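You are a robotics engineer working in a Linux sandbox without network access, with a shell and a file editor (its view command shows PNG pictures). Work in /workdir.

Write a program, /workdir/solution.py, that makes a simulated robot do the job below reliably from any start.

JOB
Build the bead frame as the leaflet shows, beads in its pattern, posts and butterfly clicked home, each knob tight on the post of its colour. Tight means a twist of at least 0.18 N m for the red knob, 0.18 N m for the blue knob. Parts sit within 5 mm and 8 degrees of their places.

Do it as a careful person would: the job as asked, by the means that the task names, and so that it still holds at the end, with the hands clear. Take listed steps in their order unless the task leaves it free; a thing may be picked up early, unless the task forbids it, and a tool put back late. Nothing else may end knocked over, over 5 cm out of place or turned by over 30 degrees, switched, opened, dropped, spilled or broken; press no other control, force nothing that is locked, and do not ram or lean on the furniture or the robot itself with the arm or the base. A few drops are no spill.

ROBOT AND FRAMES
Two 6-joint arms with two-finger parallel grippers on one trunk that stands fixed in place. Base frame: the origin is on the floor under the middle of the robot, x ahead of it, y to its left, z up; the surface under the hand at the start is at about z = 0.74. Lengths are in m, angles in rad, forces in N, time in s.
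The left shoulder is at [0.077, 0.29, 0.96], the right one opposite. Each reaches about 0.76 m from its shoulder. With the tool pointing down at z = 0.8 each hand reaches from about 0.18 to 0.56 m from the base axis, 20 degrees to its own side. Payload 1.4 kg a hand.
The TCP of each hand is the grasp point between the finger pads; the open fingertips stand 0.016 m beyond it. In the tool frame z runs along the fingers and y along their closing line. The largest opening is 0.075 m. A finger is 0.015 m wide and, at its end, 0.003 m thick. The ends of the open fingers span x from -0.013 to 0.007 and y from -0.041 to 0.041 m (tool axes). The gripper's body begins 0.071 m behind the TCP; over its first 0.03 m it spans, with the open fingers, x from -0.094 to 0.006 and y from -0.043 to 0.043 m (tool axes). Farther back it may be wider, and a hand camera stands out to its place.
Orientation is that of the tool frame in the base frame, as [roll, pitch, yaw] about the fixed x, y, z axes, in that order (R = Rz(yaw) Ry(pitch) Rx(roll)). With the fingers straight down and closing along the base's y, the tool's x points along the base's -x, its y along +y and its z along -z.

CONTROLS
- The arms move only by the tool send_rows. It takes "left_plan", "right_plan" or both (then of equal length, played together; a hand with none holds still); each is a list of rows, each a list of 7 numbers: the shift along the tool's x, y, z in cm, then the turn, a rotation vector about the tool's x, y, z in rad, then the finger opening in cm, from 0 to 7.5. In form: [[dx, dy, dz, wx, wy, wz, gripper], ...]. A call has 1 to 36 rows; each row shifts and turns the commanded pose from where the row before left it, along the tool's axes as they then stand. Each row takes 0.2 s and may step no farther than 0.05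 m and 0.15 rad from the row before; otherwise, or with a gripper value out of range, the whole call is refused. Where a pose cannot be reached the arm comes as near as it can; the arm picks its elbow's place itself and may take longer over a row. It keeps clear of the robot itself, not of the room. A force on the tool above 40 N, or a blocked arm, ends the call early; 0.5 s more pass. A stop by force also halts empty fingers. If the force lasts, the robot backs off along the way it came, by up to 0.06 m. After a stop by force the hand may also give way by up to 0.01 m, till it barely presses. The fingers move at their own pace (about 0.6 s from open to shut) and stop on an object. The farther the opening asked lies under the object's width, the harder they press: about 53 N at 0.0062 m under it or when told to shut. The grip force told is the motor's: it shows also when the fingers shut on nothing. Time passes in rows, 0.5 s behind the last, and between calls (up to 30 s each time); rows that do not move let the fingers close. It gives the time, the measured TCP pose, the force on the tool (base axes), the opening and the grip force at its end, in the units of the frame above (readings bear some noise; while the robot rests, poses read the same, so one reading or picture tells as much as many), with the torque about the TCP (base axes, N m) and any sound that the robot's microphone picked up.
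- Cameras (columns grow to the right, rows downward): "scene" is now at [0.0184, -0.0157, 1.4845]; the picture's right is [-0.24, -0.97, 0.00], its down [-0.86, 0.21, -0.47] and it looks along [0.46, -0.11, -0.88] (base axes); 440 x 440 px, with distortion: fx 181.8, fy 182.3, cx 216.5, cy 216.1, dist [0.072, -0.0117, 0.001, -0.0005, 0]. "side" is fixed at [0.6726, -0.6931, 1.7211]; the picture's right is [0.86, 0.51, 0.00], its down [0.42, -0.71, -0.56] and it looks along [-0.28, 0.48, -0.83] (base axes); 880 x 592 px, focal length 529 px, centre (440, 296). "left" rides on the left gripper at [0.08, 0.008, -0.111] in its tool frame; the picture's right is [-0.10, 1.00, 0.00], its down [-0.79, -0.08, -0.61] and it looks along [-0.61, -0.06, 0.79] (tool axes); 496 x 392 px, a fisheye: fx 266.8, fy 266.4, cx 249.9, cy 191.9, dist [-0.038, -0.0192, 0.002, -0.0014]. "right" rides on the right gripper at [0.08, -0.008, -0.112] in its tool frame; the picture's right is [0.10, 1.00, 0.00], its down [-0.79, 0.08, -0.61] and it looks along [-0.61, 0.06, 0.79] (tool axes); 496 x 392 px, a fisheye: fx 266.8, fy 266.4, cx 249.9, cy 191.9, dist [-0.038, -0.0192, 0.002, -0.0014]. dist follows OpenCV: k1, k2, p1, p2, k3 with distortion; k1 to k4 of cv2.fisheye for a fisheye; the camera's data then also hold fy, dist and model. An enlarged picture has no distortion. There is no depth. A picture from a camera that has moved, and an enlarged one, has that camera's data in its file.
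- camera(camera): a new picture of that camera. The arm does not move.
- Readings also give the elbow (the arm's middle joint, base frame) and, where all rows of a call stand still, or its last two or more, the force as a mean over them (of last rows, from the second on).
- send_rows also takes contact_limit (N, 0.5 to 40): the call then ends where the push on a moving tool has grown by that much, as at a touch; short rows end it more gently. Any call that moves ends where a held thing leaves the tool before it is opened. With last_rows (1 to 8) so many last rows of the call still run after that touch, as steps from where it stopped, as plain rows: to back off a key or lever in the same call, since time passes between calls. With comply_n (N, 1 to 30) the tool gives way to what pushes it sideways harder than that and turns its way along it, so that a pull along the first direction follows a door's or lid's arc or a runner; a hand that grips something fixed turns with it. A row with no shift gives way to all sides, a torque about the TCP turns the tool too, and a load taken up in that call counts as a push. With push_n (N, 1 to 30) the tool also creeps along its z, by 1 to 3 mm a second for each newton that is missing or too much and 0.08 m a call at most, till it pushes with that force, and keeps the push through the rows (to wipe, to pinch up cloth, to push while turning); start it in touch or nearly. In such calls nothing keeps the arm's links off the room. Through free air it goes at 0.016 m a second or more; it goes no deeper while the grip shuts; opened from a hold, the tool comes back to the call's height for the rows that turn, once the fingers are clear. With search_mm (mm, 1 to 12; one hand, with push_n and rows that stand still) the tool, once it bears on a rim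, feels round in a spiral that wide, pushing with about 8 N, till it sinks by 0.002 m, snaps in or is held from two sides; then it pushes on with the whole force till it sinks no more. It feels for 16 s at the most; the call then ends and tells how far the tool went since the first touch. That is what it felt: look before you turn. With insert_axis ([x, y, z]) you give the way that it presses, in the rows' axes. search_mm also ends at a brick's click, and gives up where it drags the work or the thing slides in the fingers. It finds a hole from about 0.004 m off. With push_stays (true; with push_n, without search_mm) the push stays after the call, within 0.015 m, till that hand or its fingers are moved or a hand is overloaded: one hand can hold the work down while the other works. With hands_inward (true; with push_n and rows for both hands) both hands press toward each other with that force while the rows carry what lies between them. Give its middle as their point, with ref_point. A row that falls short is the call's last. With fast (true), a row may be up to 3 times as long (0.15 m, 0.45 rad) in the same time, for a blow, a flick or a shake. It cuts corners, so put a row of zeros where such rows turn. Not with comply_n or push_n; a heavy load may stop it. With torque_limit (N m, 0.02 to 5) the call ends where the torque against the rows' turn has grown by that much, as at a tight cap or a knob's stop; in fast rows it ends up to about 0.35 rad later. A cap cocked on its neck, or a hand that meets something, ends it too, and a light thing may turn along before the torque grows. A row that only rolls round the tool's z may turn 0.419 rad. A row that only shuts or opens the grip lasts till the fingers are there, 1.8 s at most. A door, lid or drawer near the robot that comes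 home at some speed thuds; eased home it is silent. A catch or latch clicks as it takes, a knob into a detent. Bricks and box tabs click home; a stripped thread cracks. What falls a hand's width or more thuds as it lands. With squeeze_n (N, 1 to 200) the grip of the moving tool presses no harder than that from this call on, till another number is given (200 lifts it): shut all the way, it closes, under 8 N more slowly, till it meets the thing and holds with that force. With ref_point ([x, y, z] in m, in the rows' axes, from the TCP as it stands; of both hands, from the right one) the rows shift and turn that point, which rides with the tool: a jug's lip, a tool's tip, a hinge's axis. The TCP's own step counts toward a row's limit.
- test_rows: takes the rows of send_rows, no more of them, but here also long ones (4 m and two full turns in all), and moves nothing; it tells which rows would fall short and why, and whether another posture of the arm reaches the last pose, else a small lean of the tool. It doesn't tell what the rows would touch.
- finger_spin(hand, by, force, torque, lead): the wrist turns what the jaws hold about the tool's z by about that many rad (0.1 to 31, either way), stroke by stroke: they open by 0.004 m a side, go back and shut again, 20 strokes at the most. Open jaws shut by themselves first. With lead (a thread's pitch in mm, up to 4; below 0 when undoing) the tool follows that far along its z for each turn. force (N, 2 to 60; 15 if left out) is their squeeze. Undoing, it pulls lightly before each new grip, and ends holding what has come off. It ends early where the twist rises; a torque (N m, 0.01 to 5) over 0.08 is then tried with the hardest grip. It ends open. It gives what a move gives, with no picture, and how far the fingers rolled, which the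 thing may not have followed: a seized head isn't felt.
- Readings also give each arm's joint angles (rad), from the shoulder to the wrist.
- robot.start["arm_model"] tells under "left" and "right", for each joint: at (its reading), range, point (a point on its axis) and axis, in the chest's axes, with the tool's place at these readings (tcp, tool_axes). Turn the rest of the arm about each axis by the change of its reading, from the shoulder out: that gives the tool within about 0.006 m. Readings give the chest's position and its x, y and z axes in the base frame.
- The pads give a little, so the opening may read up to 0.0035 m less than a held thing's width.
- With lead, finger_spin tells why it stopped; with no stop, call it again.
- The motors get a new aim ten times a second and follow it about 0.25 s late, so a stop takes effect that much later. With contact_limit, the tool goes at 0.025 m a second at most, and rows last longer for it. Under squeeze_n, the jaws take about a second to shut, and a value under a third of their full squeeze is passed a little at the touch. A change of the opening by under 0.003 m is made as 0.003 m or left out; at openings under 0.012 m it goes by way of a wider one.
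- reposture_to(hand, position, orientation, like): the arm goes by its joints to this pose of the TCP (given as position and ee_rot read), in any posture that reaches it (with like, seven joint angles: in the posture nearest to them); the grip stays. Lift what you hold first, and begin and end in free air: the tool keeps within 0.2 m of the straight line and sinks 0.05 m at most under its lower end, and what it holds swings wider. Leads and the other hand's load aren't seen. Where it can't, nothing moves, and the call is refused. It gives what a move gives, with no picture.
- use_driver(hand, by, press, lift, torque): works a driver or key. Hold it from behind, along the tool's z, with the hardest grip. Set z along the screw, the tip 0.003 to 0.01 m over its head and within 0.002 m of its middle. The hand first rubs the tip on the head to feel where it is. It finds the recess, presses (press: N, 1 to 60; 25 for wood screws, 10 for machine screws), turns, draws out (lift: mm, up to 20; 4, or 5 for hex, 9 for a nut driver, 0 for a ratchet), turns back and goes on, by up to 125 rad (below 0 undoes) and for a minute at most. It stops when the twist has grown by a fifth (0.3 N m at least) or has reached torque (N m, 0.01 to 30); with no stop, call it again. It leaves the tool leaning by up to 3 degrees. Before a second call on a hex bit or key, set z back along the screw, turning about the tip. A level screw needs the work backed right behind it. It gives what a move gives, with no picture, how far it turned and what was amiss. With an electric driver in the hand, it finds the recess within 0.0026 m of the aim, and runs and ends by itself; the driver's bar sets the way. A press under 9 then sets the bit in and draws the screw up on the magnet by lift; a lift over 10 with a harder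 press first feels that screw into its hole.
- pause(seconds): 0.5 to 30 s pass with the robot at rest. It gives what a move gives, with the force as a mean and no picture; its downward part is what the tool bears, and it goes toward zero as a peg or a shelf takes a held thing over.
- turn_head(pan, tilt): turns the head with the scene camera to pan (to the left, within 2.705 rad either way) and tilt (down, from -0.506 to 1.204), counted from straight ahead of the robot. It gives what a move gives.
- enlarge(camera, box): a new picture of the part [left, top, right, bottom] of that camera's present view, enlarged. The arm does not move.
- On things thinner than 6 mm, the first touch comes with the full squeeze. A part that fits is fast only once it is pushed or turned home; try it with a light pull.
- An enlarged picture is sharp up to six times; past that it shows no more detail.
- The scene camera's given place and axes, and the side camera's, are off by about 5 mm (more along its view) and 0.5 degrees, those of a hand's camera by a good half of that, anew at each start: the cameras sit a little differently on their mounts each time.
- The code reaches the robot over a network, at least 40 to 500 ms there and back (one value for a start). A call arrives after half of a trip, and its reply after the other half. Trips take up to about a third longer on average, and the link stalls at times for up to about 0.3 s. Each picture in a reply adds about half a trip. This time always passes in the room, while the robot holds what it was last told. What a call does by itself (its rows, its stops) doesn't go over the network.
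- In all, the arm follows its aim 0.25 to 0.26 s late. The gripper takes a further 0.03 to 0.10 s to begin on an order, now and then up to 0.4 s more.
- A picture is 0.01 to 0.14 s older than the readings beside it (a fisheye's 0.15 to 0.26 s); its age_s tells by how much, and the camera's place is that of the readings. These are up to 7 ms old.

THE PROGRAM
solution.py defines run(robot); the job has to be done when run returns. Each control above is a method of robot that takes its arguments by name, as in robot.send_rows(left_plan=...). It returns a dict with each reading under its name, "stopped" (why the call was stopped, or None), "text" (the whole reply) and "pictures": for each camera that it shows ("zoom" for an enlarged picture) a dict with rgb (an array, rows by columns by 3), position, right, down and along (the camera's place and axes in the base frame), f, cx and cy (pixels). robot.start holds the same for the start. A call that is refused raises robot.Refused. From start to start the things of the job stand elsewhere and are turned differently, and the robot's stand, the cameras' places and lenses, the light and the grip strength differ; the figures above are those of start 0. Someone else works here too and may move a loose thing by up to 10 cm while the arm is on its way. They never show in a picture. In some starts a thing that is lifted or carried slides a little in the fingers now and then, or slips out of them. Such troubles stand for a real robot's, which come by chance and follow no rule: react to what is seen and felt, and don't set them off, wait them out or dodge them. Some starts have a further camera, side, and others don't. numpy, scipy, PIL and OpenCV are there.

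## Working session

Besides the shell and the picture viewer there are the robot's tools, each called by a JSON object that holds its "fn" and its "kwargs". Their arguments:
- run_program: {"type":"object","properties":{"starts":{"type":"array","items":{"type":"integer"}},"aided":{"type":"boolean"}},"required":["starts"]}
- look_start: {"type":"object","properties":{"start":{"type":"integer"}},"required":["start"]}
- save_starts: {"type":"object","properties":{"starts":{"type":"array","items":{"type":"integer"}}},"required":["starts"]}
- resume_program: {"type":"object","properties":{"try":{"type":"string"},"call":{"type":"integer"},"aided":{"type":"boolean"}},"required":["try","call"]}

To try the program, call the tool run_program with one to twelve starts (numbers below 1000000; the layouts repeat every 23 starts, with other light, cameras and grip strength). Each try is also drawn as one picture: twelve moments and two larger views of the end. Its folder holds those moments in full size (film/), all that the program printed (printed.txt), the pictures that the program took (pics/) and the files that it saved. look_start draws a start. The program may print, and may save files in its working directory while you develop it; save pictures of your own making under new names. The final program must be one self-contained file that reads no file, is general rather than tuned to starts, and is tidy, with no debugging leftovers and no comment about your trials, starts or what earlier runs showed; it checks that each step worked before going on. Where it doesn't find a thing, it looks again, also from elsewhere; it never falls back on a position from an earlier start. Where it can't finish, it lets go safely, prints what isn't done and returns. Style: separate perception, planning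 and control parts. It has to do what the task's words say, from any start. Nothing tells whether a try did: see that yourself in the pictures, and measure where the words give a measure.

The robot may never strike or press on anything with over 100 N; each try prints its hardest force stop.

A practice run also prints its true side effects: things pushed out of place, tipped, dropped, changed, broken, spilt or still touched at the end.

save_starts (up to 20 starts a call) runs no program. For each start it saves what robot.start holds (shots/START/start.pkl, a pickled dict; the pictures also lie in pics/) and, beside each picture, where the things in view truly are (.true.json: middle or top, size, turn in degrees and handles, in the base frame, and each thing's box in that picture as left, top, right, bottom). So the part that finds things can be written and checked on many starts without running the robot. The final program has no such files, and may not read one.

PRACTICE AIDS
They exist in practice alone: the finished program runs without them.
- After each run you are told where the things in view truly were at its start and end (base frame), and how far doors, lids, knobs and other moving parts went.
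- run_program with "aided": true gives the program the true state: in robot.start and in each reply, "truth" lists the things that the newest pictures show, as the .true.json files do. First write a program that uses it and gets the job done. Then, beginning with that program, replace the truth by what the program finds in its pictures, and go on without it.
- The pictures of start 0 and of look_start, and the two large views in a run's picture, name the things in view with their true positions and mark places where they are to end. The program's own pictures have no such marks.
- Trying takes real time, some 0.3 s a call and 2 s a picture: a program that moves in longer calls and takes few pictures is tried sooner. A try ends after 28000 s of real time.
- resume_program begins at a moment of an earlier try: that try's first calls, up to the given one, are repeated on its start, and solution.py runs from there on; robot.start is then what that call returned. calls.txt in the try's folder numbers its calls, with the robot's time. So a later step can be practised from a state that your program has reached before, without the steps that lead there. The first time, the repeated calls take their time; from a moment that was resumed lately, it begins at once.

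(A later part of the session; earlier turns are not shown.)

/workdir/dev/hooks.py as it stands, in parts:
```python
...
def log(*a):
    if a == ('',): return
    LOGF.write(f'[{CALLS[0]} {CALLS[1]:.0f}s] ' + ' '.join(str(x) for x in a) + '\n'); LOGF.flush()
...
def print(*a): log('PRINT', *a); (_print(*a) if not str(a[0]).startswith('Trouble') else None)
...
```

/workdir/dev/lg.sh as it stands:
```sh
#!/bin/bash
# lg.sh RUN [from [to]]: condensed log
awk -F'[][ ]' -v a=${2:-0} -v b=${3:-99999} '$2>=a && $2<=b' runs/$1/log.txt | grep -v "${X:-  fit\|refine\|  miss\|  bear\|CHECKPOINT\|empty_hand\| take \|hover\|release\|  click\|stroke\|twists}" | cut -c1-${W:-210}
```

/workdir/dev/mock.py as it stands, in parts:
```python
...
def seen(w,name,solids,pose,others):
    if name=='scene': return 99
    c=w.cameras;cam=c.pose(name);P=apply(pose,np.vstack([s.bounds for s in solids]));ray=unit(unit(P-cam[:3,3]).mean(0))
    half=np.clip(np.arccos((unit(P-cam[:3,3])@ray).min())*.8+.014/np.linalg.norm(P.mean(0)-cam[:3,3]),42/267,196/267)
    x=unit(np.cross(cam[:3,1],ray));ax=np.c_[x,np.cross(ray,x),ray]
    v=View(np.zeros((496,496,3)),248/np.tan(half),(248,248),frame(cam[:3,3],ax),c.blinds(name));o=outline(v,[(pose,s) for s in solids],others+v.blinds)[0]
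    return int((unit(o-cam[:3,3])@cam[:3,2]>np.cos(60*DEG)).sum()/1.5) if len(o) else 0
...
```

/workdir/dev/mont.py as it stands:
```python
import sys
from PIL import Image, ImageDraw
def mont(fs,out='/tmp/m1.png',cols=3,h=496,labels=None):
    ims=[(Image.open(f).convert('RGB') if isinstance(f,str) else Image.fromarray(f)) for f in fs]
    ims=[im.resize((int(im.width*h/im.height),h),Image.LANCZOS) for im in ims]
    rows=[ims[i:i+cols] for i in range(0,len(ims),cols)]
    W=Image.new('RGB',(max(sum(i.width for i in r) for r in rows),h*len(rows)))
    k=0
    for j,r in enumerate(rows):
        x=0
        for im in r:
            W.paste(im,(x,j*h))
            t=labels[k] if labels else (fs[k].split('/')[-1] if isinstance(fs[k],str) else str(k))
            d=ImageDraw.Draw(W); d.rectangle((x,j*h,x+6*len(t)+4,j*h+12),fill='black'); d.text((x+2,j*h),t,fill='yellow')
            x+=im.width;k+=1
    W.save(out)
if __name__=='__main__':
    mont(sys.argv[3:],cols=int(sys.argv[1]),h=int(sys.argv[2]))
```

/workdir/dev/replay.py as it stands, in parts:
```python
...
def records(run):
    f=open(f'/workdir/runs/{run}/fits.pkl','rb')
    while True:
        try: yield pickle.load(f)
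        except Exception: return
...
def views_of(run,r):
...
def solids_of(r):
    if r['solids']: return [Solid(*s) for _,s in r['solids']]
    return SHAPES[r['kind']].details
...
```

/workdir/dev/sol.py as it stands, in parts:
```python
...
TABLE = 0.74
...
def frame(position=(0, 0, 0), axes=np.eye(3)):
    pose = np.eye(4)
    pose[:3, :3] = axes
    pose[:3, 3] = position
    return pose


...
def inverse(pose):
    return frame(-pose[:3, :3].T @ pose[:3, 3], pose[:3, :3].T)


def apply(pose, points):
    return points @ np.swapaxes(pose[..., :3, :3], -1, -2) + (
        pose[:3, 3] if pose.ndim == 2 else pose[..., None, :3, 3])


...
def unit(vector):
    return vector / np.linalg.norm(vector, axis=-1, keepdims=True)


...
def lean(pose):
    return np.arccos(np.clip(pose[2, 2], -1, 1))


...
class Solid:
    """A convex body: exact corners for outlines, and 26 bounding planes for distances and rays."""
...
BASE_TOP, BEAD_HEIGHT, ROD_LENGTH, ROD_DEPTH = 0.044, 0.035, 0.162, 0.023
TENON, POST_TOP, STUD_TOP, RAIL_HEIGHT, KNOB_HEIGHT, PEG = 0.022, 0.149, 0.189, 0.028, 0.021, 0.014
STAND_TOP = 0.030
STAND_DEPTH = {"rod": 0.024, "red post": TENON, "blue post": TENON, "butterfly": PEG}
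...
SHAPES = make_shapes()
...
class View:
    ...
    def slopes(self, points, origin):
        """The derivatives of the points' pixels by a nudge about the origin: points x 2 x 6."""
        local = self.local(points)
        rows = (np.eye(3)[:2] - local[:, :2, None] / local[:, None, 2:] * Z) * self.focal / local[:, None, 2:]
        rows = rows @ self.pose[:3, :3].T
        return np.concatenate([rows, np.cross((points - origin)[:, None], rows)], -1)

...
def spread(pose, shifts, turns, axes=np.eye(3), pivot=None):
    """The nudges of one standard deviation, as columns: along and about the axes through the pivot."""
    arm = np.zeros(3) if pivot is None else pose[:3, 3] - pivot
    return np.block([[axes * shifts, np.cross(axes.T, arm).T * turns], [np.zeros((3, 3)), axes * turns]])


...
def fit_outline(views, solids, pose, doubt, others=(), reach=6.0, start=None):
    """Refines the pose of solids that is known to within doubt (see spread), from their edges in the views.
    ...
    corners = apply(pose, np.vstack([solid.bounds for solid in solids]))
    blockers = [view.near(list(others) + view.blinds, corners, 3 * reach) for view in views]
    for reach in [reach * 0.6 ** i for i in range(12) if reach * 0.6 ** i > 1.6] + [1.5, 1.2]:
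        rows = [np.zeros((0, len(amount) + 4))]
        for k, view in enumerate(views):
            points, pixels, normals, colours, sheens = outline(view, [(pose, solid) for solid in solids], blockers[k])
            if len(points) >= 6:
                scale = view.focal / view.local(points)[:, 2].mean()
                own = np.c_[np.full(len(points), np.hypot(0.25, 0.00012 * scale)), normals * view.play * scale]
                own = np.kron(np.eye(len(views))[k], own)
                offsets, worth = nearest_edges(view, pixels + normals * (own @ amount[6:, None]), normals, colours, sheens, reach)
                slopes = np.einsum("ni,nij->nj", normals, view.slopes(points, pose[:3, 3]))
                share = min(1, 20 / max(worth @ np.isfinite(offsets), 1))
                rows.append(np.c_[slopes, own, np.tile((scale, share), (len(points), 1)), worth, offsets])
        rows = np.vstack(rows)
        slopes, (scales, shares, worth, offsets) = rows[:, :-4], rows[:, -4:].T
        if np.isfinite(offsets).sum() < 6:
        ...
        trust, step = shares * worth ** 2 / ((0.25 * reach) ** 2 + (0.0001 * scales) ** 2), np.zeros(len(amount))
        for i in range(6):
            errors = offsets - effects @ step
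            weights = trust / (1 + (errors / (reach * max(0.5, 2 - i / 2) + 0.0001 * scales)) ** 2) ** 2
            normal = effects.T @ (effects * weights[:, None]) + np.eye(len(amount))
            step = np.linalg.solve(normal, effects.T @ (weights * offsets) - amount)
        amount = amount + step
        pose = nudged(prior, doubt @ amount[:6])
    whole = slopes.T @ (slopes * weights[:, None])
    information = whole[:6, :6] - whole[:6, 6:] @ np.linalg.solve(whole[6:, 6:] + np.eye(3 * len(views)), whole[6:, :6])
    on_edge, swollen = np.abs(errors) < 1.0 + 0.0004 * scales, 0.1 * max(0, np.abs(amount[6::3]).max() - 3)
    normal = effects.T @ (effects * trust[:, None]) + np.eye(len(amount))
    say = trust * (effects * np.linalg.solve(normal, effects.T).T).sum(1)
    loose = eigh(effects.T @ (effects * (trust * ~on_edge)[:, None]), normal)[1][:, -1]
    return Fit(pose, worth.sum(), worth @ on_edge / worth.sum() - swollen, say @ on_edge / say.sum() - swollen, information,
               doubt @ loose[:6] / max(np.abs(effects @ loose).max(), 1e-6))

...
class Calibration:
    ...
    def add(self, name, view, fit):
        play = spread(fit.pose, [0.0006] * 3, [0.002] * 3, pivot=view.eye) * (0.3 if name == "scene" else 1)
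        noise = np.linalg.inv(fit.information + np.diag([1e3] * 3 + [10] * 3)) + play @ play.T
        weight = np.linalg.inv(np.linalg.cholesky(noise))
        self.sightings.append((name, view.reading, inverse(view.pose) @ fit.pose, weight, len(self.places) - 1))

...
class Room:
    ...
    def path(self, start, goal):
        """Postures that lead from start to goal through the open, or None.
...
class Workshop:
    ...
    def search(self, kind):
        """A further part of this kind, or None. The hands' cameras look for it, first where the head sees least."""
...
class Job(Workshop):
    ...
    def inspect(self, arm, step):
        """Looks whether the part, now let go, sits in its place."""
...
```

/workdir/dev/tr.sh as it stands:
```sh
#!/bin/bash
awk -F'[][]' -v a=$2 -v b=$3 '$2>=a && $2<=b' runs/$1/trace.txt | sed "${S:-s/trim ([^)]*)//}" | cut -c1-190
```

```bash
cd /workdir/dev && export PYTHONPATH=.:$PYTHONPATH OMP_NUM_THREADS=1; cat > t43.py <<'EOF'
from replay import *
import inspect,collections
src=inspect.getsource(sol.fit_outline).replace("    whole = slopes.T","    SW[:]=[amount[6]*np.hypot(.25,.00012*scale)/scale*1000,scale/1000]\n    whole = slopes.T").replace("np.hypot(0.25, 0.00012 * scale)","np.hypot(0.25, 0.0006 * scale)").replace("np.hypot(.25,.00012*scale)","np.hypot(.25,.0006*scale)")
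sol.SW=SW=[];exec(src,sol.__dict__)
kind=sys.argv[1];allr=[]
for d in sorted(glob.glob('/workdir/runs/04[13]_*')):
    run=os.path.basename(d);o=collections.defaultdict(list);seen=set()
    for r in records(run):
        c=r['views'][0][0]
        if kind not in r['kind'] or len(r['views'])>1 or r['merit']<.85 or c in seen or lean(r['fit'])>.05 and lean(r['fit'])<3: continue
        seen.add(c);p=r['fit'];z=apply(p,SHAPES[r['kind']].corners)[:,2].min();v=views_of(run,r)
        held=np.linalg.norm((inverse(r['views'][0][4][0][0])@p)[:2,3]*[0,1])<.004 and z>.79 if r['views'][0][4] else False
        if z>.775 or v[0].rgb.shape[0]==440: continue
        seated=z>.755
        z0=(TABLE+BASE_TOP-(ROD_DEPTH if kind=='rod' else TENON)) if seated else TABLE+STAND_TOP-STAND_DEPTH[r['kind']]
        s=unit(apply(p,SHAPES[r['kind']].centre)-v[0].eye);p=frame(s*(z0-z)/s[2])@p
        f=sol.fit_outline(v,solids_of(r),p,spread(p,(.003,.003,.0001),(.01,.01,.01),pivot=apply(p,SHAPES[r['kind']].centre)),[(q,Solid(*s)) for q,s in r['others']],3.0)
        if f.merit>.7 and len(o[seated])<6: o[seated].append(round(SW[0],2));allr.append((seated,*SW))
    print(run[9:],*[('seat' if k else 'stand',[float(x) for x in v]) for k,v in o.items()],flush=True)
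a=np.array(allr)
for k in (0,1): print(k,np.percentile(a[a[:,0]==k,1],[10,50,90]).round(2),np.median(a[a[:,0]==k,2]).round(1))
EOF
python t43.py rod; python t43.py post | tail -2
```

```text
139 ('stand', [0.05, 0.08, -0.24, -0.26, -0.04, -0.21]) ('seat', [0.04, 0.1, -0.05, 0.05, -0.03, 0.04])
147 ('stand', [-0.15, -0.14, -0.27, -0.26, -0.3]) ('seat', [-0.04, -0.11, -0.18, -0.05, -0.08, -0.18])
150 ('stand', [-0.25, -0.23, -0.24, -0.24, -0.35, -0.36]) ('seat', [-0.24, -0.16, -0.3, 0.02, -0.05, -0.12])
153 ('stand', [-0.17, -0.17, -0.45, -0.4, -0.14, -0.09]) ('seat', [-0.38, -0.21, -0.15, -0.05, -0.02, -0.15])
138 ('stand', [-0.24, -0.22, -0.42, -0.41, -0.06, -0.11]) ('seat', [-0.07, -0.11, -0.04, -0.03, -0.05, -0.12])
140 ('seat', [-0.45, 0.23, -0.28, 0.03, -0.04, -0.23]) ('stand', [-0.69, -0.67, -0.17, -0.18])
141 ('stand', [-0.08, 0.05, -0.03, -0.06, -0.22, -0.08]) ('seat', [0.0, 0.13, 0.04, -0.12, -0.05, -0.06])
144 ('stand', [-0.32, -0.32, -0.13, -0.03, -0.0, 0.01]) ('seat', [0.07, -0.14, 0.04, -0.01, 0.02, -0.04])
145 ('stand', [0.02, 0.07, -0.19, -0.22]) ('seat', [-0.01, 0.16, 0.07, 0.06, 0.09, -0.04])
146 ('stand', [-0.15, -0.13, -0.14, -0.12, -0.35, -0.3]) ('seat', [-0.21, -0.14, -0.13, -0.07, 0.0, 0.1])
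148 ('stand', [-0.01, -0.01, -0.2, -0.32, 0.07, 0.07]) ('seat', [0.06, 0.11, 0.31, -0.27, 0.03, -0.11])
151 ('stand', [-0.05, -0.07, -0.46, -0.51, -0.38, -0.32]) ('seat', [-0.27, -0.23, -0.28, 0.04, -0.07, 0.01])
0 [-0.4  -0.18  0.01] 3.1
1 [-0.24 -0.05  0.09] 4.0
0 [-0.53 -0.29 -0.15] 2.4
1 [-0.14 -0.    0.09] 2.6
```

```bash
cd /workdir && cat > dev/t44.py <<'EOF'
import glob,re,numpy as np
R=[]
for f in sorted(glob.glob('/workdir/runs/04[13]_start*/trace.txt')):
    L=open(f).read().strip().split('\n')
    for a,b,c in zip(L,L[1:],L[2:]):
        w=[float(re.search(r' w (\S+)',l).group(1)) for l in (b,c)]
        if w[0]-w[1]>.008 and w[1]>.005 and w[0]!=.05 and abs(w[0]-.05)>.001 and b.split()[1]==c.split()[1]:
            g=lambda l,k:np.array([float(x) for x in re.search(k+r' \((.*?)\)',l).group(1).replace('|','').split()])
            R.append(np.r_[g(b,'read-cmd')+g(b,'trim'),g(c,'read-cmd')+g(b,'trim')])
R=np.array(R);print(len(R));print(np.percentile(R,[2,10,50,90,98],axis=0).round(1))
EOF
python dev/t44.py; W=150 X=CHECKP dev/lg.sh 043_start138 640 760 | grep -v "refine base" | head -64
```

```text
283
[[-1.2 -1.5 -1.7 -0.3 -0.4 -0.3 -1.3 -1.5 -1.9 -0.4 -0.4 -0.3]
 [-0.8 -0.9 -0.9 -0.2 -0.2 -0.2 -0.6 -1.  -1.2 -0.2 -0.2 -0.2]
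 [ 0.  -0.1  0.1  0.   0.   0.   0.2  0.  -0.4  0.   0.   0. ]
 [ 0.9  0.7  0.8  0.2  0.2  0.2  1.3  1.   0.6  0.2  0.2  0.2]
 [ 1.4  1.4  1.8  0.3  0.4  0.3  1.8  1.6  1.2  0.3  0.4  0.3]]
[643 760s]   fit base 1 (1.9 1.0 0.5 | 0.1 0.2 0.1) sup 0.89 mer 0.88 n 102
[645 760s]   fit ball 1 (-1.1 -1.0 -0.9 | -0.1 0.0 2.0) sup 0.99 mer 0.98 n 69
[645 760s] RESULT ball (-1.0 -0.9 -0.9 | 0.0 0.0 0.0)
[645 760s] BUILD 12 red post
[645 760s] empty_hand
[645 760s]   plan right red post [ 0.524 -0.454  0.842] slant 20 cost 0.3 to [0.28  0.139 0.763]
[645 760s] take right
[650 772s]   fit red post 1 (-0.9 1.2 -0.8 | -0.4 0.1 -1.0) sup 1.00 mer 1.00 n 70
[653 774s]   fit red post 1 (-0.6 -0.3 -0.6 | -0.0 0.1 -0.4) sup 1.00 mer 1.00 n 69
[660 781s]   fit stand 1 (-1.4 -0.5 2.0 | -0.3 0.1 -0.6) sup 0.73 mer 0.73 n 157
[660 781s]   fit stand 1 (-12.7 -2.1 -1.3 | 0.3 3.3 -0.7) sup 0.44 mer 0.39 n 180
[660 781s] hover right red post
[663 786s]   fit red post 1 (-0.4 -4.0 -1.1 | -1.4 -0.2 -0.0) sup 0.89 mer 0.84 n 74
[663 786s]   fit red post 1 (-0.4 -4.0 -5.9 | -1.4 -0.2 0.0) sup 0.94 mer 0.88 n 69
[663 786s]   fit red post 1 (-0.5 -2.2 -0.2 | -1.0 -0.1 -0.0) sup 1.00 mer 1.00 n 60
[664 786s]   refine red post 1 (0.0 -0.7 -9.6 | -0.1 -0.0 0.0) sup 1.00 mer 1.00 n 74 z 0.8002
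[665 786s]   fit base 1 (-1.8 1.4 -0.0 | -0.0 0.2 -0.0) sup 0.98 mer 0.98 n 146
[666 786s]   head view (2.1 -0.9 1.5 | 0.0 -0.0 -0.0) 0.96 166.0
[667 786s]   fit red post 2 (-0.1 -0.0 -1.2 | -0.5 -0.0 0.2) sup 0.99 mer 0.97 n 88
[668 786s]   refine red post 2 (-0.1 -0.2 -0.0 | 0.0 0.0 0.0) sup 0.99 mer 0.97 n 107 z 0.7990
[673 791s]   miss (0.6 -1.0 34.5 | 0.1 -0.2 -0.2)
[677 792s]   miss (0.9 1.1 32.4 | 0.2 -0.4 -0.3)
[681 794s]   miss (1.1 1.1 31.8 | 0.4 -0.3 -0.0)
[685 796s]   miss (1.6 1.4 31.9 | 0.5 -0.3 -0.1)
[687 801s]   bear (1.5 4.9 30.3 | 0.0 0.0 0.0)
[687 801s] LEARNED [ 0.4617 -4.0746  8.    ]
[692 804s]   fit red post 1 (-0.0 -5.9 -0.6 | -2.0 0.2 -0.0) sup 1.00 mer 1.00 n 66
[693 804s]   refine red post 1 (-0.0 -0.1 0.3 | -0.2 0.0 0.0) sup 1.00 mer 1.00 n 83 z 0.8070
[694 804s]   fit base 1 (0.3 0.4 -0.7 | -0.0 0.3 -0.2) sup 1.00 mer 1.00 n 137
[695 804s]   head view (2.5 -0.2 1.5 | 0.0 -0.0 -0.0) 0.98 176.0
[696 804s]   fit red post 2 (0.0 -0.5 -0.7 | -0.8 -0.1 0.1) sup 0.98 mer 0.94 n 90
[697 804s]   refine red post 2 (-0.0 -0.2 -0.0 | 0.0 0.0 0.0) sup 0.99 mer 0.95 n 184 z 0.8063
[702 808s]   miss (0.7 -2.2 33.7 | -0.4 0.1 0.3)
[706 810s]   miss (0.2 -0.3 31.2 | 0.1 -0.1 -0.4)
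[707 814s]   bear (-0.2 -1.8 9.2 | 0.0 0.0 0.0)
[708 816s]   bear (0.1 0.3 8.4 | 0.0 0.0 0.0)
[709 817s]   bear (0.4 3.0 8.0 | 0.0 0.0 0.0)
[712 820s] press_home red post
[717 835s]   fit red post 1 (4.9 -0.4 -0.0 | 0.1 -0.4 -0.8) sup 1.00 mer 1.00 n 21
[720 836s]   fit red post 1 (0.3 -0.5 -0.0 | 0.0 -0.1 0.1) sup 1.00 mer 1.00 n 24
[727 844s]   click 9 (-0.4 -0.5 -0.9 | -0.2 0.0 -0.0)
[729 846s]   call send_rows left {'push_n': 13} F [0.0, -0.5, 13.9] w 0.0254 heard: snap
[729 846s]   click 13 (-0.3 -0.5 -2.0 | -0.5 0.1 0.1)
[734 852s]   fit base 1 (4.6 -0.4 -2.0 | -0.0 -0.2 -0.2) sup 0.91 mer 0.91 n 212
[738 852s]   fit red post 1 (0.1 0.4 0.0 | -0.0 -0.0 -0.1) sup 0.96 mer 0.96 n 23
[738 852s] RESULT red post (0.1 0.5 0.0 | 0.0 0.0 0.0)
[738 852s] BUILD 13 blue post
[738 852s] empty_hand
[738 852s]   plan right blue post [ 0.511 -0.515  0.842] slant 20 cost 0.2 to [ 0.283 -0.13   0.76 ]
[738 852s] take right
[742 865s]   fit blue post 1 (0.0 0.0 0.0 | 0.0 0.0 0.0) sup 0.00 mer 0.00 n 72
[742 865s]   fit blue post 1 (0.0 0.0 0.0 | 0.0 0.0 0.0) sup 0.00 mer 0.00 n 72
[742 865s] PRINT Trouble: the blue post is not where it was seen.
[742 865s] recover
[743 866s] look_again
[752 869s]   fit base 1 (-0.8 -0.2 0.2 | -0.0 -0.0 -0.0) sup 0.73 mer 0.74 n 466
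[752 869s]   fit base 1 (-0.8 -0.2 0.2 | -0.0 -0.0 -0.0) sup 0.73 mer 0.74 n 466
[752 869s]   fit base 1 (-0.8 -0.2 0.2 | -0.0 -0.0 -12.0) sup 0.74 mer 0.75 n 466
[752 869s]   fit base 1 (-0.8 -0.2 0.2 | -0.0 -0.0 12.0) sup 0.73 mer 0.74 n 466
[752 869s]   fit base 1 (-24.7 -5.4 -0.1 | -0.0 -0.0 -3.7) sup 0.18 mer 0.19 n 454
[752 869s]   fit base 1 (-0.6 0.4 0.1 | 0.0 -0.0 2.1) sup 0.16 mer 0.16 n 463
[752 869s]   fit base 1 (-0.7 0.2 0.0 | 0.0 -0.0 1.1) sup 0.16 mer 0.16 n 461
[752 869s]   fit base 1 (-0.7 0.3 0.1 | 0.0 -0.0 -0.8) sup 0.16 mer 0.15 n 468
[752 869s]   fit base 1 (-0.2 -0.7 0.1 | -0.1 -0.0 0.2) sup 0.48 mer 0.48 n 463
```

```bash
cd /workdir && W=150 X=CHECKP dev/lg.sh 043_start146 640 716 | grep -v "refine base\|fit base" | head -64; dev/tr.sh 043_start146 648 662; grep -n "snap\|click\|heard" runs/043_start146/calls.txt | head
```

```text
[643 849s]   miss (0.1 -0.3 30.7 | -0.3 -0.1 -0.2)
[644 855s]   bear (0.3 -1.1 1.3 | 0.0 0.0 0.0)
[645 856s]   bear (-0.0 -1.3 0.5 | 0.0 0.0 0.0)
[647 859s]   click 9 (0.0 -0.4 -0.8 | -0.1 0.1 -0.1)
[649 863s]   click 13 (-0.1 -0.8 -1.2 | -0.3 0.1 -0.1)
[651 866s]   click 17 (-0.2 -0.8 -1.5 | -0.5 0.1 -0.1)
[653 869s]   click 21 (-1.5 -1.1 -2.1 | -0.5 -0.3 -0.1)
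[655 872s]   click 25 (-2.6 -0.9 -4.9 | -0.9 0.3 -0.1)
[657 875s]   click 30 (-3.7 -1.2 -6.7 | -1.1 0.6 -0.1)
[662 883s] press_home red post
[666 889s]   fit red post 1 (5.3 -3.2 0.8 | 0.0 0.0 0.0) sup 0.00 mer 0.00 n 0
[666 889s]   fit red post 1 (5.3 -3.8 0.3 | 0.1 0.1 0.0) sup 0.00 mer 0.00 n 0
[666 889s] PRINT Trouble: the red post is not where it was seen.
[666 889s] recover
[667 891s] look_again
[676 895s]   gone [] new [('rail', [0.241, -0.725, 0.754], 0, np.float64(0.54))] missing [] base [ 0.3408 -0.3402] -89.9
[676 895s] BUILD 12 red post
[676 895s] reclaim red post
[684 895s] press_home red post
[688 941s]   fit red post 1 (-0.2 1.0 -0.0 | -0.0 0.1 -0.2) sup 1.00 mer 1.00 n 15
[691 943s]   fit red post 1 (0.3 0.2 -0.0 | 0.0 0.1 0.1) sup 1.00 mer 1.00 n 20
[698 953s]   click 9 (-0.8 1.1 -1.0 | 0.1 -0.0 0.1)
[700 956s]   click 13 (-1.1 0.9 -1.4 | 0.1 -0.1 -0.0)
[702 959s]   click 17 (-0.9 0.6 -1.7 | 0.1 0.1 -0.1)
[704 962s]   click 21 (-1.0 1.0 -2.2 | 0.0 0.3 -0.1)
[706 966s]   click 25 (-1.2 0.1 -2.6 | 0.0 0.2 -0.2)
[708 969s]   click 30 (-3.4 -0.4 -6.6 | -0.1 0.8 -0.2)
[712 975s] PRINT Trouble: the red post has not clicked home.
[712 975s] recover
[713 976s] look_again
[648] right at [ 0.3375 -0.2076  0.9003] read-cmd (-1.2 -3.1 -0.4 | -1.3 0.1 -0.2)  F [0.5, -0.3, 13.1] M [-0.08, 0.08, 0.04] w 0.0255  
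[649] right at [ 0.3375 -0.2076  0.9003] read-cmd (-1.2 -3.1 -0.4 | -1.3 0.1 -0.2)  F [-0.2, 0.2, 12.8] M [-0.07, 0.08, 0.05] w 0.0255 PUSH 
[650] right at [ 0.3375 -0.2077  0.8999] read-cmd (-1.2 -3.2 -0.4 | -1.5 0.2 -0.2)  F [2.4, -2.0, 16.6] M [-0.01, 0.07, 0.07] w 0.0255  
[651] right at [ 0.3374 -0.2076  0.8999] read-cmd (-1.3 -3.1 -0.4 | -1.5 0.2 -0.2)  F [0.3, -2.5, 17.3] M [-0.03, 0.09, 0.05] w 0.0255 PUSH 
[652] right at [ 0.3362 -0.2079  0.8992] read-cmd (-2.5 -3.4 -0.7 | -1.5 -0.2 -0.2)  F [0.8, -3.1, 22.4] M [0.05, 0.18, 0.08] w 0.0255  
[653] right at [ 0.3361 -0.2078  0.8993] read-cmd (-2.6 -3.3 -0.6 | -1.5 -0.2 -0.2)  F [0.4, -3.0, 20.7] M [0.02, 0.12, 0.08] w 0.0255 PUSH 
[654] right at [ 0.3356 -0.2077  0.8987] read-cmd (-3.1 -3.2 -0.6 | -1.8 -0.1 -0.2)  F [-0.4, -1.9, 21.7] M [0.07, 0.1, 0.12] w 0.0255  
[655] right at [ 0.3349 -0.2076  0.8965] read-cmd (-3.8 -3.1 -2.8 | -1.9 0.4 -0.2)  F [-0.4, -2.0, 23.5] M [0.01, 0.06, 0.09] w 0.0255 PUSH 
[656] right at [ 0.3341 -0.2079  0.895 ] read-cmd (-4.6 -3.4 -1.5 | -2.1 0.8 -0.1)  F [-1.5, -1.9, 25.3] M [0.15, 0.04, 0.06] w 0.0255  
[657] right at [ 0.3338 -0.2079  0.8946] read-cmd (-4.9 -3.4 -1.9 | -2.1 0.7 -0.2)  F [-0.9, -1.8, 30.6] M [0.06, 0.11, 0.11] w 0.0255 PUSH 
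[658] right at [ 0.3366 -0.2036  0.9005] read-cmd (-2.1 0.9 5.9 | -0.6 -0.1 -0.0)  F [1.7, -3.8, 17.1] M [-0.36, 0.29, 0.16] w 0.0255  
[659] right at [ 0.3374 -0.2036  0.9015] read-cmd (-1.3 0.9 6.9 | -0.6 -0.2 -0.1)  F [-1.4, -2.3, 1.2] M [0.07, -0.02, -0.03] w 0.0255 PUSH 
[660] right at [ 0.3367 -0.203   0.9015] read-cmd (-0.7 0.6 0.0 | -0.4 0.0 -0.1)  F [4.2, -5.2, 2.2] M [0.26, 0.07, 0.07] w 0.0255  
[661] right at [ 0.3357 -0.2011  0.9015] read-cmd (-1.7 2.5 0.0 | -0.5 0.2 0.1)  F [-0.6, -0.9, 0.5] M [-0.05, 0.03, 0.03] w 0.0365  
[662] right at [ 0.3329 -0.2348  0.9632] read-cmd (-2.4 2.7 -0.8 | -0.3 -0.0 -0.2)  F [0.8, 1.5, -3.0] M [-0.01, -0.03, 0.0] w 0.0365  
```

```bash
cd /workdir && cat > dev/t45.py <<'EOF'
import glob,re
for f in sorted(glob.glob('/workdir/runs/04[0-9]_start*/log.txt')):
    o=[]
    for blk in re.split(r'BUILD ',open(f).read())[1:]:
        L=blk.split('\n')
        if 'click' not in blk and 'snap' not in blk: continue
        s=''
        for l in L:
            if '  bear' in l: b=l
            if 'heard' in l: s+='*'+('' if 'snap' in l else l.split('heard')[1])+('b' if 'push_n' not in l else '')
            if '  click' in l: s+=f"{float(re.search(r'[(](.*?)[|]',l).group(1).split()[2]):.1f} "
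        o.append(L[0].split()[1][:4]+':'+s)
    print(f.split('/')[-2][9:],'| '.join(o))
EOF
python dev/t45.py; dev/tr.sh 043_start146 643 647; grep -h "heard" runs/04*/log.txt | sed 's/.*heard/heard/' | sort | uniq -c
```

```text
116 
119 red:-0.4 -0.8 *-2.5 | blue:-3.8 -4.8 *b-7.0 | butt:-0.9 -1.6 *-3.4 
120 red:-0.2 -1.5 *b-3.1 | blue:1.1 0.5 *b-0.6 | butt:-1.4 -1.9 -2.9 *b-4.8 
124 red:-1.6 -2.3 *b-4.5 
126 red:-0.0 -0.9 *b-2.5 | blue:-0.5 -0.9 *b-2.1 | butt:-1.5 -2.2 *-3.9 
127 red:0.5 *b-1.1 | blue:-2.3 -3.1 *b-4.9 
130 red:0.0 -0.5 *b-1.6 | blue:-1.4 -2.2 *b-4.2 
132 red:-4.2 -5.0 *b-7.3 | blue:-0.4 -1.0 *b-2.2 | butt:-1.5 -1.9 -2.4 *b-4.4 
139 red:-1.1 *-2.9 | blue:-1.4 -2.5 *b-4.8 | butt:-1.1 -2.1 *-3.7 
147 red:-1.6 *-3.2 | blue:-0.7 -1.0 *b-2.3 | butt:-0.7 -1.5 -2.3 *b-5.3 
150 red:-0.7 *b-2.0 | blue:-1.7 -1.9 *-3.6 | butt:-0.8 -1.3 *-3.4 
153 red:-0.6 *-2.3 
153 blue:-1.5 -2.2 *-4.0 | butt:-1.2 -2.5 *-4.0 
138 red:-0.9 *-2.0 | blue:-0.5 -1.0 *-2.1 
140 red:-0.8 -1.5 *b-3.1 | blue:-0.3 -1.3 *-2.9 | butt:-0.7 -1.4 -1.6 *-2.8 
141 red:-1.0 -1.6 *-3.7 | blue:-0.1 -0.3 *b-1.7 | butt:-0.7 -1.0 -1.4 *b-2.8 
144 
145 red:-1.0 -1.6 *b-3.5 | blue:-0.6 -0.6 *b-2.0 
146 red:-0.8 -1.2 -1.5 -2.1 -4.9 -6.7 | red:-1.0 -1.4 -1.7 -2.2 -2.6 -6.6 | red:-1.0 -1.2 -2.0 -4.1 -7.6 -8.2 | red:-0.8 -1.2 -1.7 -2.2 -5.3 -7.0 | red:-2.4 -4.4 -5.9 -9.5 -15.0 -17.9 
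148 red:-0.6 -0.9 *b-2.3 | blue:-0.4 -1.3 *b-2.6 
151 red:-1.2 -2.4 *-5.2 | blue:-0.8 -1.5 *b-2.3 | butt:-0.9 -1.9 *-4.7 
[644] right at [ 0.3379 -0.2066  0.9023] read-cmd (-0.8 -2.1 -28.1 | -1.0 0.0 -0.1)  F [-1.2, 0.0, 0.3] M [-0.03, 0.04, -0.05] w 0.0255 PUSH 
[645] right at [ 0.3376 -0.2068  0.9015] read-cmd (-1.1 -2.3 -0.8 | -1.0 0.0 -0.1)  F [3.5, -0.5, 5.6] M [-0.16, 0.04, 0.03] w 0.0255 PUSH 
[646] right at [ 0.3375 -0.207   0.9007] read-cmd (-1.2 -2.5 -0.8 | -1.1 0.1 -0.1)  F [-3.1, -1.1, 8.5] M [-0.11, 0.01, 0.05] w 0.0255  
[647] right at [ 0.3376 -0.2072  0.9007] read-cmd (-1.1 -2.7 -0.8 | -1.1 0.1 -0.2)  F [-1.1, -1.5, 8.4] M [-0.13, 0.05, 0.02] w 0.0255 PUSH 
     42 heard: snap
      2 heard: snap / stops so far: 1, the hardest at 40 N
      2 heard: thud
```

```bash
cd /workdir && W=200 dev/lg.sh 043_start138 1380 1730 | grep -v "BUILD\|recover\|look_again\|make_sure" | head -40; W=200 dev/lg.sh 043_start138 740 770 | head -12; ls runs/043_start138/t*.jpg runs/043_start138/film/
```

```text
[1391 1643s] RESULT blue knob (-1.5 -1.0 0.1 | 0.0 0.0 0.0)
[1400 1649s]   gone [] new [] missing ['stand', 'butterfly'] base [0.2874 0.0043] -92.4
[1400 1649s] search 
[1446 1789s] PRINT Trouble: no butterfly is to be found.
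[1456 1795s]   gone [] new [] missing ['stand', 'butterfly'] base [0.2874 0.0043] -92.4
[1464 1795s]   gone [] new [] missing ['stand', 'butterfly'] base [0.2874 0.0043] -92.4
[1464 1795s] search 
[1503 1916s] PRINT Trouble: no butterfly is to be found.
[1513 1922s]   gone [] new [] missing ['stand', 'butterfly'] base [0.2874 0.0043] -92.4
[1521 1922s]   gone [] new [] missing ['stand', 'butterfly'] base [0.2874 0.0043] -92.4
[1521 1922s] search 
[1530 1966s] draw_nearer butterfly
[1535 1981s] PRINT Trouble: the butterfly is not where it was seen.
[1546 1988s]   gone [('butterfly', [0.62, -0.46, 0.747])] new [] missing ['stand', 'butterfly'] base [0.2875 0.0042] -92.4
[1554 1988s]   gone [] new [] missing ['stand', 'butterfly'] base [0.2874 0.0043] -92.4
[1554 1988s] search 
[1598 2123s] PRINT Trouble: no butterfly is to be found.
[1608 2130s]   gone [] new [] missing ['stand', 'butterfly'] base [0.2874 0.0043] -92.4
[1616 2130s]   gone [] new [] missing ['stand', 'butterfly'] base [0.2874 0.0043] -92.4
[1616 2130s] search 
[1652 2240s]   plan right butterfly [ 0.61  -0.52   0.747] slant 45 cost 6.3 to [ 0.36 -0.44  0.74]
[1657 2254s] PRINT Trouble: the butterfly is not where it was seen.
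[1667 2259s]   gone [('butterfly', [0.61, -0.52, 0.747])] new [] missing ['stand', 'butterfly'] base [0.2874 0.0042] -92.4
[1675 2259s]   gone [] new [] missing ['stand', 'butterfly'] base [0.2874 0.0043] -92.4
[1675 2259s] search 
[1722 2381s] PRINT Trouble: no butterfly is to be found.
[1722 2381s] PRINT Giving up: the same step has failed again and again.
[1723 2387s] PRINT Not built in: butterfly.
[1723 2387s] real 2713 cpu 433
[742 865s] PRINT Trouble: the blue post is not where it was seen.
[742 865s] recover
[743 866s] look_again
[752 869s]   gone [('blue post', [0.511, -0.515, 0.842]), ('butterfly', [0.496, -0.594, 0.788]), ('stand', [0.509, -0.53, 0.755])] new [('blue post', [0.545, -0.117, 0.842], 0, np.float64(1.2))] missi
[752 869s] BUILD 13 blue post
[752 869s]   plan right blue post [ 0.545 -0.117  0.842] slant 25 cost 0.4 to [ 0.282 -0.13   0.762]
runs/043_start138/t0073_top.jpg
runs/043_start138/t0131_top.jpg
runs/043_start138/t0752_top.jpg
runs/043_start138/t1400_top.jpg
runs/043_start138/t1456_top.jpg
runs/043_start138/t1464_top.jpg
runs/043_start138/t1513_top.jpg
runs/043_start138/t1521_top.jpg
runs/043_start138/t1546_top.jpg
runs/043_start138/t1554_top.jpg
runs/043_start138/t1608_top.jpg
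runs/043_start138/t1616_top.jpg
runs/043_start138/t1667_top.jpg
runs/043_start138/t1675_top.jpg

runs/043_start138/film/:
00_0s.png
01_49s.png
02_130s.png
03_222s.png
04_363s.png
05_559s.png
06_781s.png
07_1047s.png
08_1288s.png
09_1587s.png
10_1966s.png
11_2387s.png
```

```bash
cd /workdir/dev; ls ../runs/043_start138/f06[56]*; python mont.py 4 400 ../runs/043_start138/{t0131_top,t0752_top,f0660_stand,f0663_redpost}.jpg ../runs/043_start138/film/{06_781s,07_1047s,11_2387s}.png ../runs/043_start138/f0665_base.jpg
```

```text
../runs/043_start138/f0650_redpost.jpg
../runs/043_start138/f0653_redpost.jpg
../runs/043_start138/f0660_stand.jpg
../runs/043_start138/f0663_redpost.jpg
../runs/043_start138/f0665_base.jpg
../runs/043_start138/f0667_redpost.jpg
```

View /tmp/m1.png

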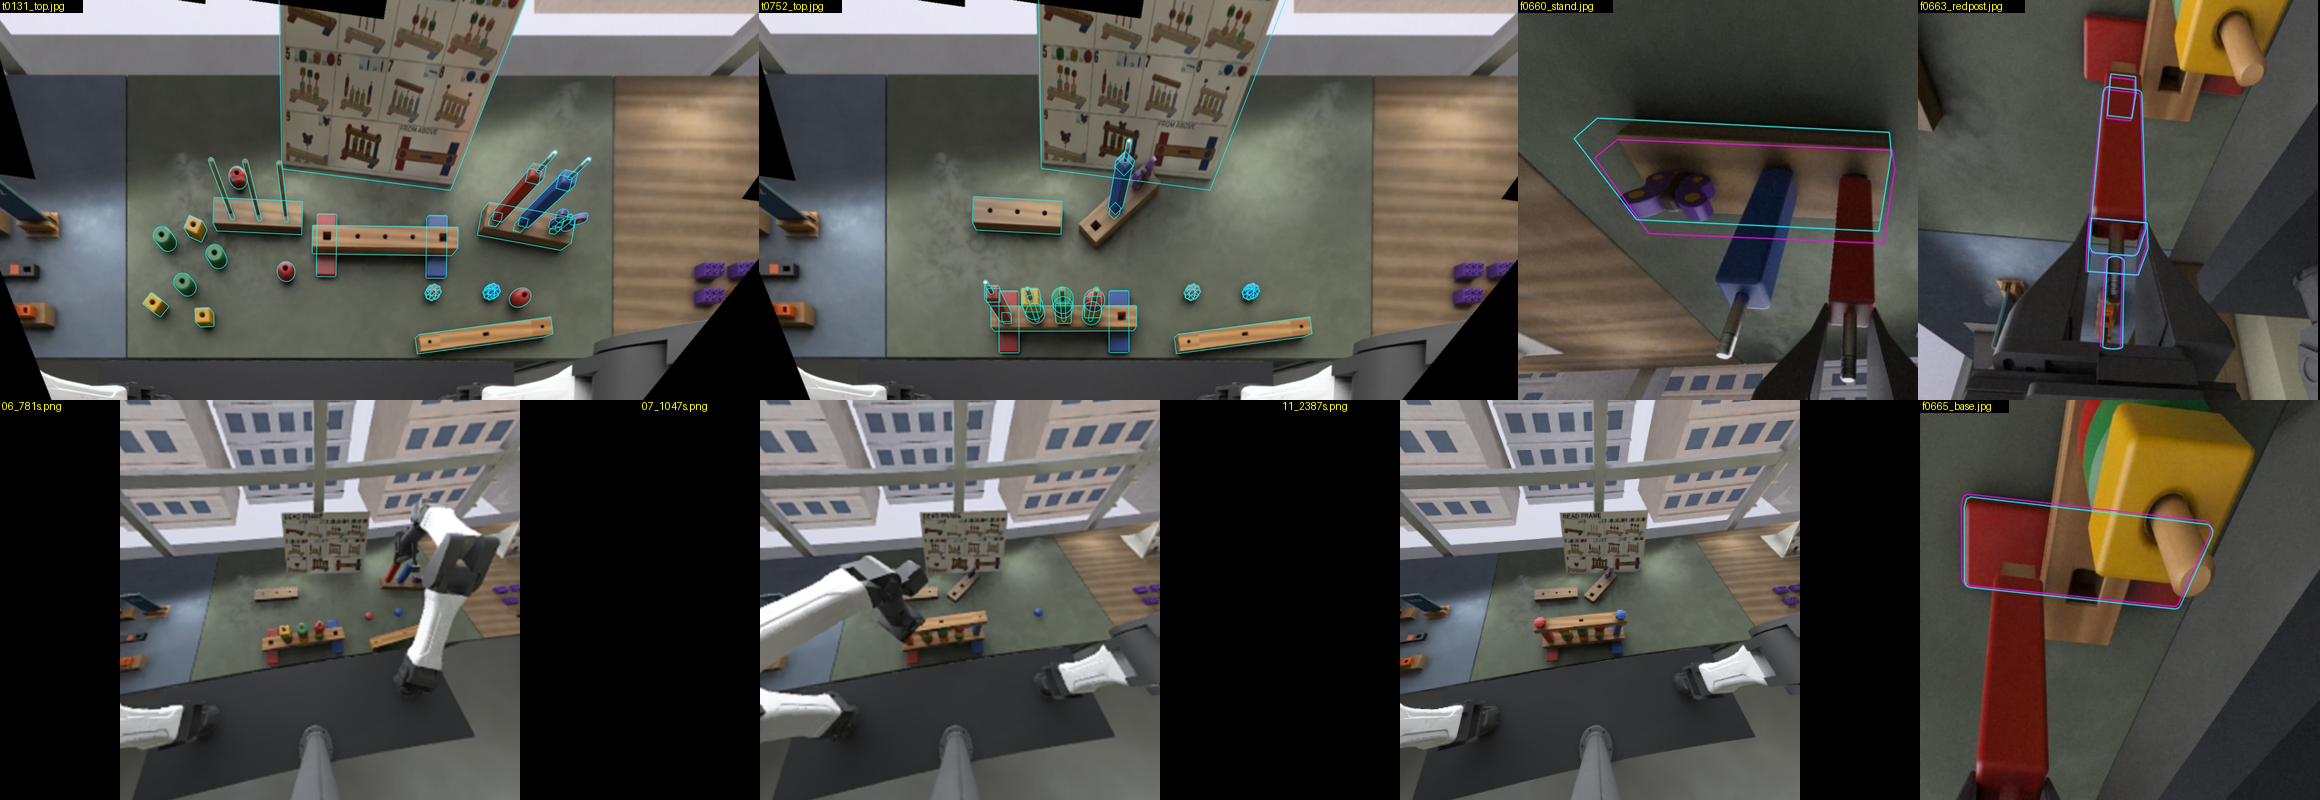

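```bash
cd /workdir
W=200 X=CHECKP dev/lg.sh 043_start145 960 1004 | grep -v "fit base\|refine base" | head -30; dev/tr.sh 043_start145 972 980; W=220 X=CHECKP dev/lg.sh 043_start148 850 925 | grep -v "fit base\|refine base" | head -50;
```

```text
[964 1192s]   fit rail 1 (0.0 0.2 0.2 | 0.0 0.0 0.0) sup 1.00 mer 1.00 n 201
[966 1192s]   refine rail 2 (-0.0 -0.4 -0.1 | -0.0 -0.0 -0.0) sup 0.99 mer 0.97 n 328 z 0.9127
[966 1192s] RESULT rail (0.0 -0.2 0.1 | 0.0 0.0 0.0)
[966 1192s] BUILD 15 red knob
[966 1192s] empty_hand
[966 1192s]   plan right red knob [ 0.236 -0.379  0.75 ] slant 30 cost 4.9 to [ 0.3  -0.06  0.74]
[966 1192s] take right
[971 1206s]   fit red knob 1 (-1.7 -1.3 1.1 | 0.1 -0.0 1.6) sup 1.00 mer 1.00 n 149
[974 1207s]   fit red knob 1 (0.1 -0.3 1.3 | 0.0 -0.0 1.5) sup 0.97 mer 0.95 n 153
[979 1212s] PRINT Trouble: the right hand has missed the red knob.
[979 1212s] recover
[981 1215s] look_again
[990 1218s]   gone [] new [] missing [] base [ 0.3509 -0.3411] -104.7
[990 1218s] BUILD 15 red knob
[990 1218s] empty_hand
[990 1218s]   plan right red knob [ 0.236 -0.378  0.752] slant 25 cost 6.5 to [ 0.28 -0.64  0.74]
[990 1218s] take right
[994 1229s]   fit red knob 1 (-1.1 -1.7 1.3 | 0.0 0.0 0.1) sup 0.97 mer 0.94 n 151
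[997 1230s]   fit red knob 1 (0.2 0.2 1.3 | 0.0 0.0 0.2) sup 0.98 mer 0.97 n 153
[1002 1236s] PRINT Trouble: the right hand has missed the red knob.
[1002 1236s] recover
[1004 1238s] look_again
[972] right at [ 0.2174 -0.42    0.8133] read-cmd (-2.7 -15.5 25.2 | -0.3 0.2 0.4)  F [-1.4, 3.5, 2.4] M [-0.05, 0.04, -0.02] w 0.0509  
[975] right at [ 0.2175 -0.4202  0.8131] read-cmd (-5.7 -33.4 55.3 | -0.5 0.4 0.6)  F [-1.1, 3.5, 1.8] M [0.02, -0.01, 0.0] w 0.0509  
[976] right at [ 0.2174 -0.4198  0.8131] read-cmd (-8.9 -41.2 69.6 | -0.5 0.4 0.6)  F [1.3, 0.1, 1.0] M [-0.02, 0.03, -0.03] w 0.0509  
[977] right at [ 0.2174 -0.4198  0.8131] read-cmd (-11.3 -49.3 78.1 | -0.4 0.4 0.6)  F [0.0, -0.9, 0.5] M [0.0, 0.02, -0.03] w 0.0509  
[978] right at [ 0.2174 -0.4198  0.8131] read-cmd (-13.6 -57.7 85.9 | -0.4 0.4 0.6)  F [-0.5, -0.9, 0.5] M [0.01, 0.04, -0.02] w 0.0509  
[979] right at [ 0.218  -0.4193  0.8126] read-cmd (0.6 0.5 -0.5 | -0.0 -0.0 0.1)  F [-0.7, 0.9, 1.4] M [0.03, -0.05, 0.01] w 0.0  
[980] right at [ 0.2179 -0.4194  0.8127] read-cmd (0.5 0.4 -0.4 | -0.0 -0.0 0.1)  F [0.0, 0.5, 0.1] M [0.0, 0.0, -0.07] w 0.012  
[850 956s]   call send_rows right {} F [-3.4, 0.7, -1.1] w 0.0509 stops so far: 1, the hardest at 40 N
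[851 958s]   call send_rows right {} F [1.4, -0.4, -1.6] w 0.0509 stops so far: 1, the hardest at 40 N
[857 958s]   fit rail 1 (0.0 0.2 0.5 | -0.1 0.0 0.0) sup 0.91 mer 0.87 n 213
[861 958s]   refine rail 4 (-0.1 -0.3 -0.5 | 0.0 -0.0 -0.0) sup 0.90 mer 0.81 n 538 z 0.9135
[861 958s] RESULT rail (-0.0 -0.1 0.0 | 0.0 0.0 0.0)
[861 958s] BUILD 15 red knob
[861 958s] empty_hand
[861 958s]   plan right red knob [ 0.612 -0.518  0.75 ] slant 30 cost 3.8 to [ 0.3  -0.06  0.74]
[861 958s] take right
[862 965s]   call send_rows right {} F [2.0, -0.6, -0.6] w 0.0509 stops so far: 1, the hardest at 40 N
[863 969s]   call send_rows right {} F [-8.1, 5.1, 0.9] w 0.0509 stops so far: 1, the hardest at 40 N
[865 969s]   fit red knob 1 (-1.2 -2.6 -0.4 | 0.0 -0.1 -0.3) sup 0.96 mer 0.95 n 150
[866 971s]   call send_rows right {} F [-8.7, 3.7, 0.3] w 0.0509 stops so far: 1, the hardest at 40 N
[867 971s]   fit red knob 1 (-0.7 1.8 0.3 | 0.0 -0.0 -0.7) sup 0.98 mer 0.98 n 152
[868 972s]   call send_rows right {} F [-7.1, 3.9, 1.2] w 0.0509 stops so far: 1, the hardest at 40 N
[869 973s]   call send_rows right {} F [-10.2, 4.9, 2.0] w 0.0509 stops so far: 1, the hardest at 40 N
[870 974s]   call send_rows right {} F [-9.6, 4.2, 1.5] w 0.0509 stops so far: 1, the hardest at 40 N
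[871 975s]   call send_rows right {} F [-8.8, 4.2, 2.1] w 0.0509 stops so far: 1, the hardest at 40 N
[872 976s]   call send_rows right {} F [4.1, -3.0, 1.2] w 0.0334 stops so far: 1, the hardest at 40 N
[873 977s]   call send_rows right {} F [-2.8, 1.9, -2.2] w 0.0334 stops so far: 1, the hardest at 40 N
[873 977s] put_down right 
[874 983s]   call send_rows right {} F [3.1, 4.7, -2.3] w 0.0334 stops so far: 1, the hardest at 40 N
[875 983s]   fit red knob 1 (-0.2 -0.3 -0.3 | 0.2 0.4 -0.1) sup 0.85 mer 0.85 n 114
[875 983s]   fit red knob 1 (1.6 -1.0 -1.2 | -0.3 0.1 0.1) sup 0.85 mer 0.81 n 106
[875 983s]   fit red knob 1 (2.0 -1.2 -1.4 | -0.4 0.0 0.1) sup 0.83 mer 0.79 n 103
[876 987s]   call send_rows right {} F [1.5, 3.4, -0.5] w 0.0334 stops so far: 1, the hardest at 40 N
[877 988s]   call send_rows right {} F [1.3, 3.4, -2.6] w 0.0334 stops so far: 1, the hardest at 40 N
[878 988s]   call send_rows right {} F [1.5, 2.4, -1.6] w 0.0334 stops so far: 1, the hardest at 40 N
[879 990s]   call send_rows right {} F [2.1, 3.7, -2.3] w 0.0372 stops so far: 1, the hardest at 40 N
[880 992s]   call pause right {'seconds': 1} F [0.8, 2.3, -0.5] w 0.0372 stops so far: 1, the hardest at 40 N
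[881 992s]   call send_rows right {} F [1.3, 1.9, -0.7] w 0.0483 stops so far: 1, the hardest at 40 N
[882 994s]   call send_rows right {} F [0.9, 0.2, -3.7] w 0.0483 stops so far: 1, the hardest at 40 N
[883 994s]   fit red knob 1 (-6.9 -1.2 0.4 | 0.0 0.0 18.6) sup 0.47 mer 0.47 n 135
[883 994s]   fit red knob 1 (-10.4 0.8 4.2 | -0.0 -0.1 -11.0) sup 0.49 mer 0.50 n 145
[884 1001s]   call send_rows right {} F [-0.6, -2.8, 2.9] w 0.0483 stops so far: 1, the hardest at 40 N
[886 1001s]   fit red knob 1 (-11.2 4.4 1.3 | -0.0 -0.1 18.8) sup 0.43 mer 0.43 n 136
[886 1001s]   fit red knob 1 (-10.9 3.3 1.6 | -0.1 -0.0 -14.4) sup 0.42 mer 0.42 n 137
[886 1001s] PRINT Trouble: the red knob has not stayed where it was put.
[886 1001s] recover
[887 1004s]   call send_rows right {} F [-0.1, -0.7, 0.2] w 0.0483 stops so far: 1, the hardest at 40 N
[887 1004s] look_again
[888 1010s]   call send_rows right {} F [-0.8, -4.6, 2.3] w 0.0483 stops so far: 1, the hardest at 40 N
[896 1010s]   gone [] new [] missing [] base [ 0.3311 -0.322 ] -90.0
[896 1010s] BUILD 15 red knob
[896 1010s] empty_hand
[896 1010s] make_sure red knob
[897 1020s]   call send_rows right {} F [1.4, -0.3, 2.5] w 0.0483 stops so far: 1, the hardest at 40 N
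[898 1020s]   made sure red knob 0 90 0.6 (-11.2 0.7 7.2 | 0.0 0.0 0.0)
[898 1020s]   plan left red knob [ 0.289 -0.059  0.758] slant 10 cost 2.5 to [ 0.289 -0.06   0.758]
[898 1020s] take left
```

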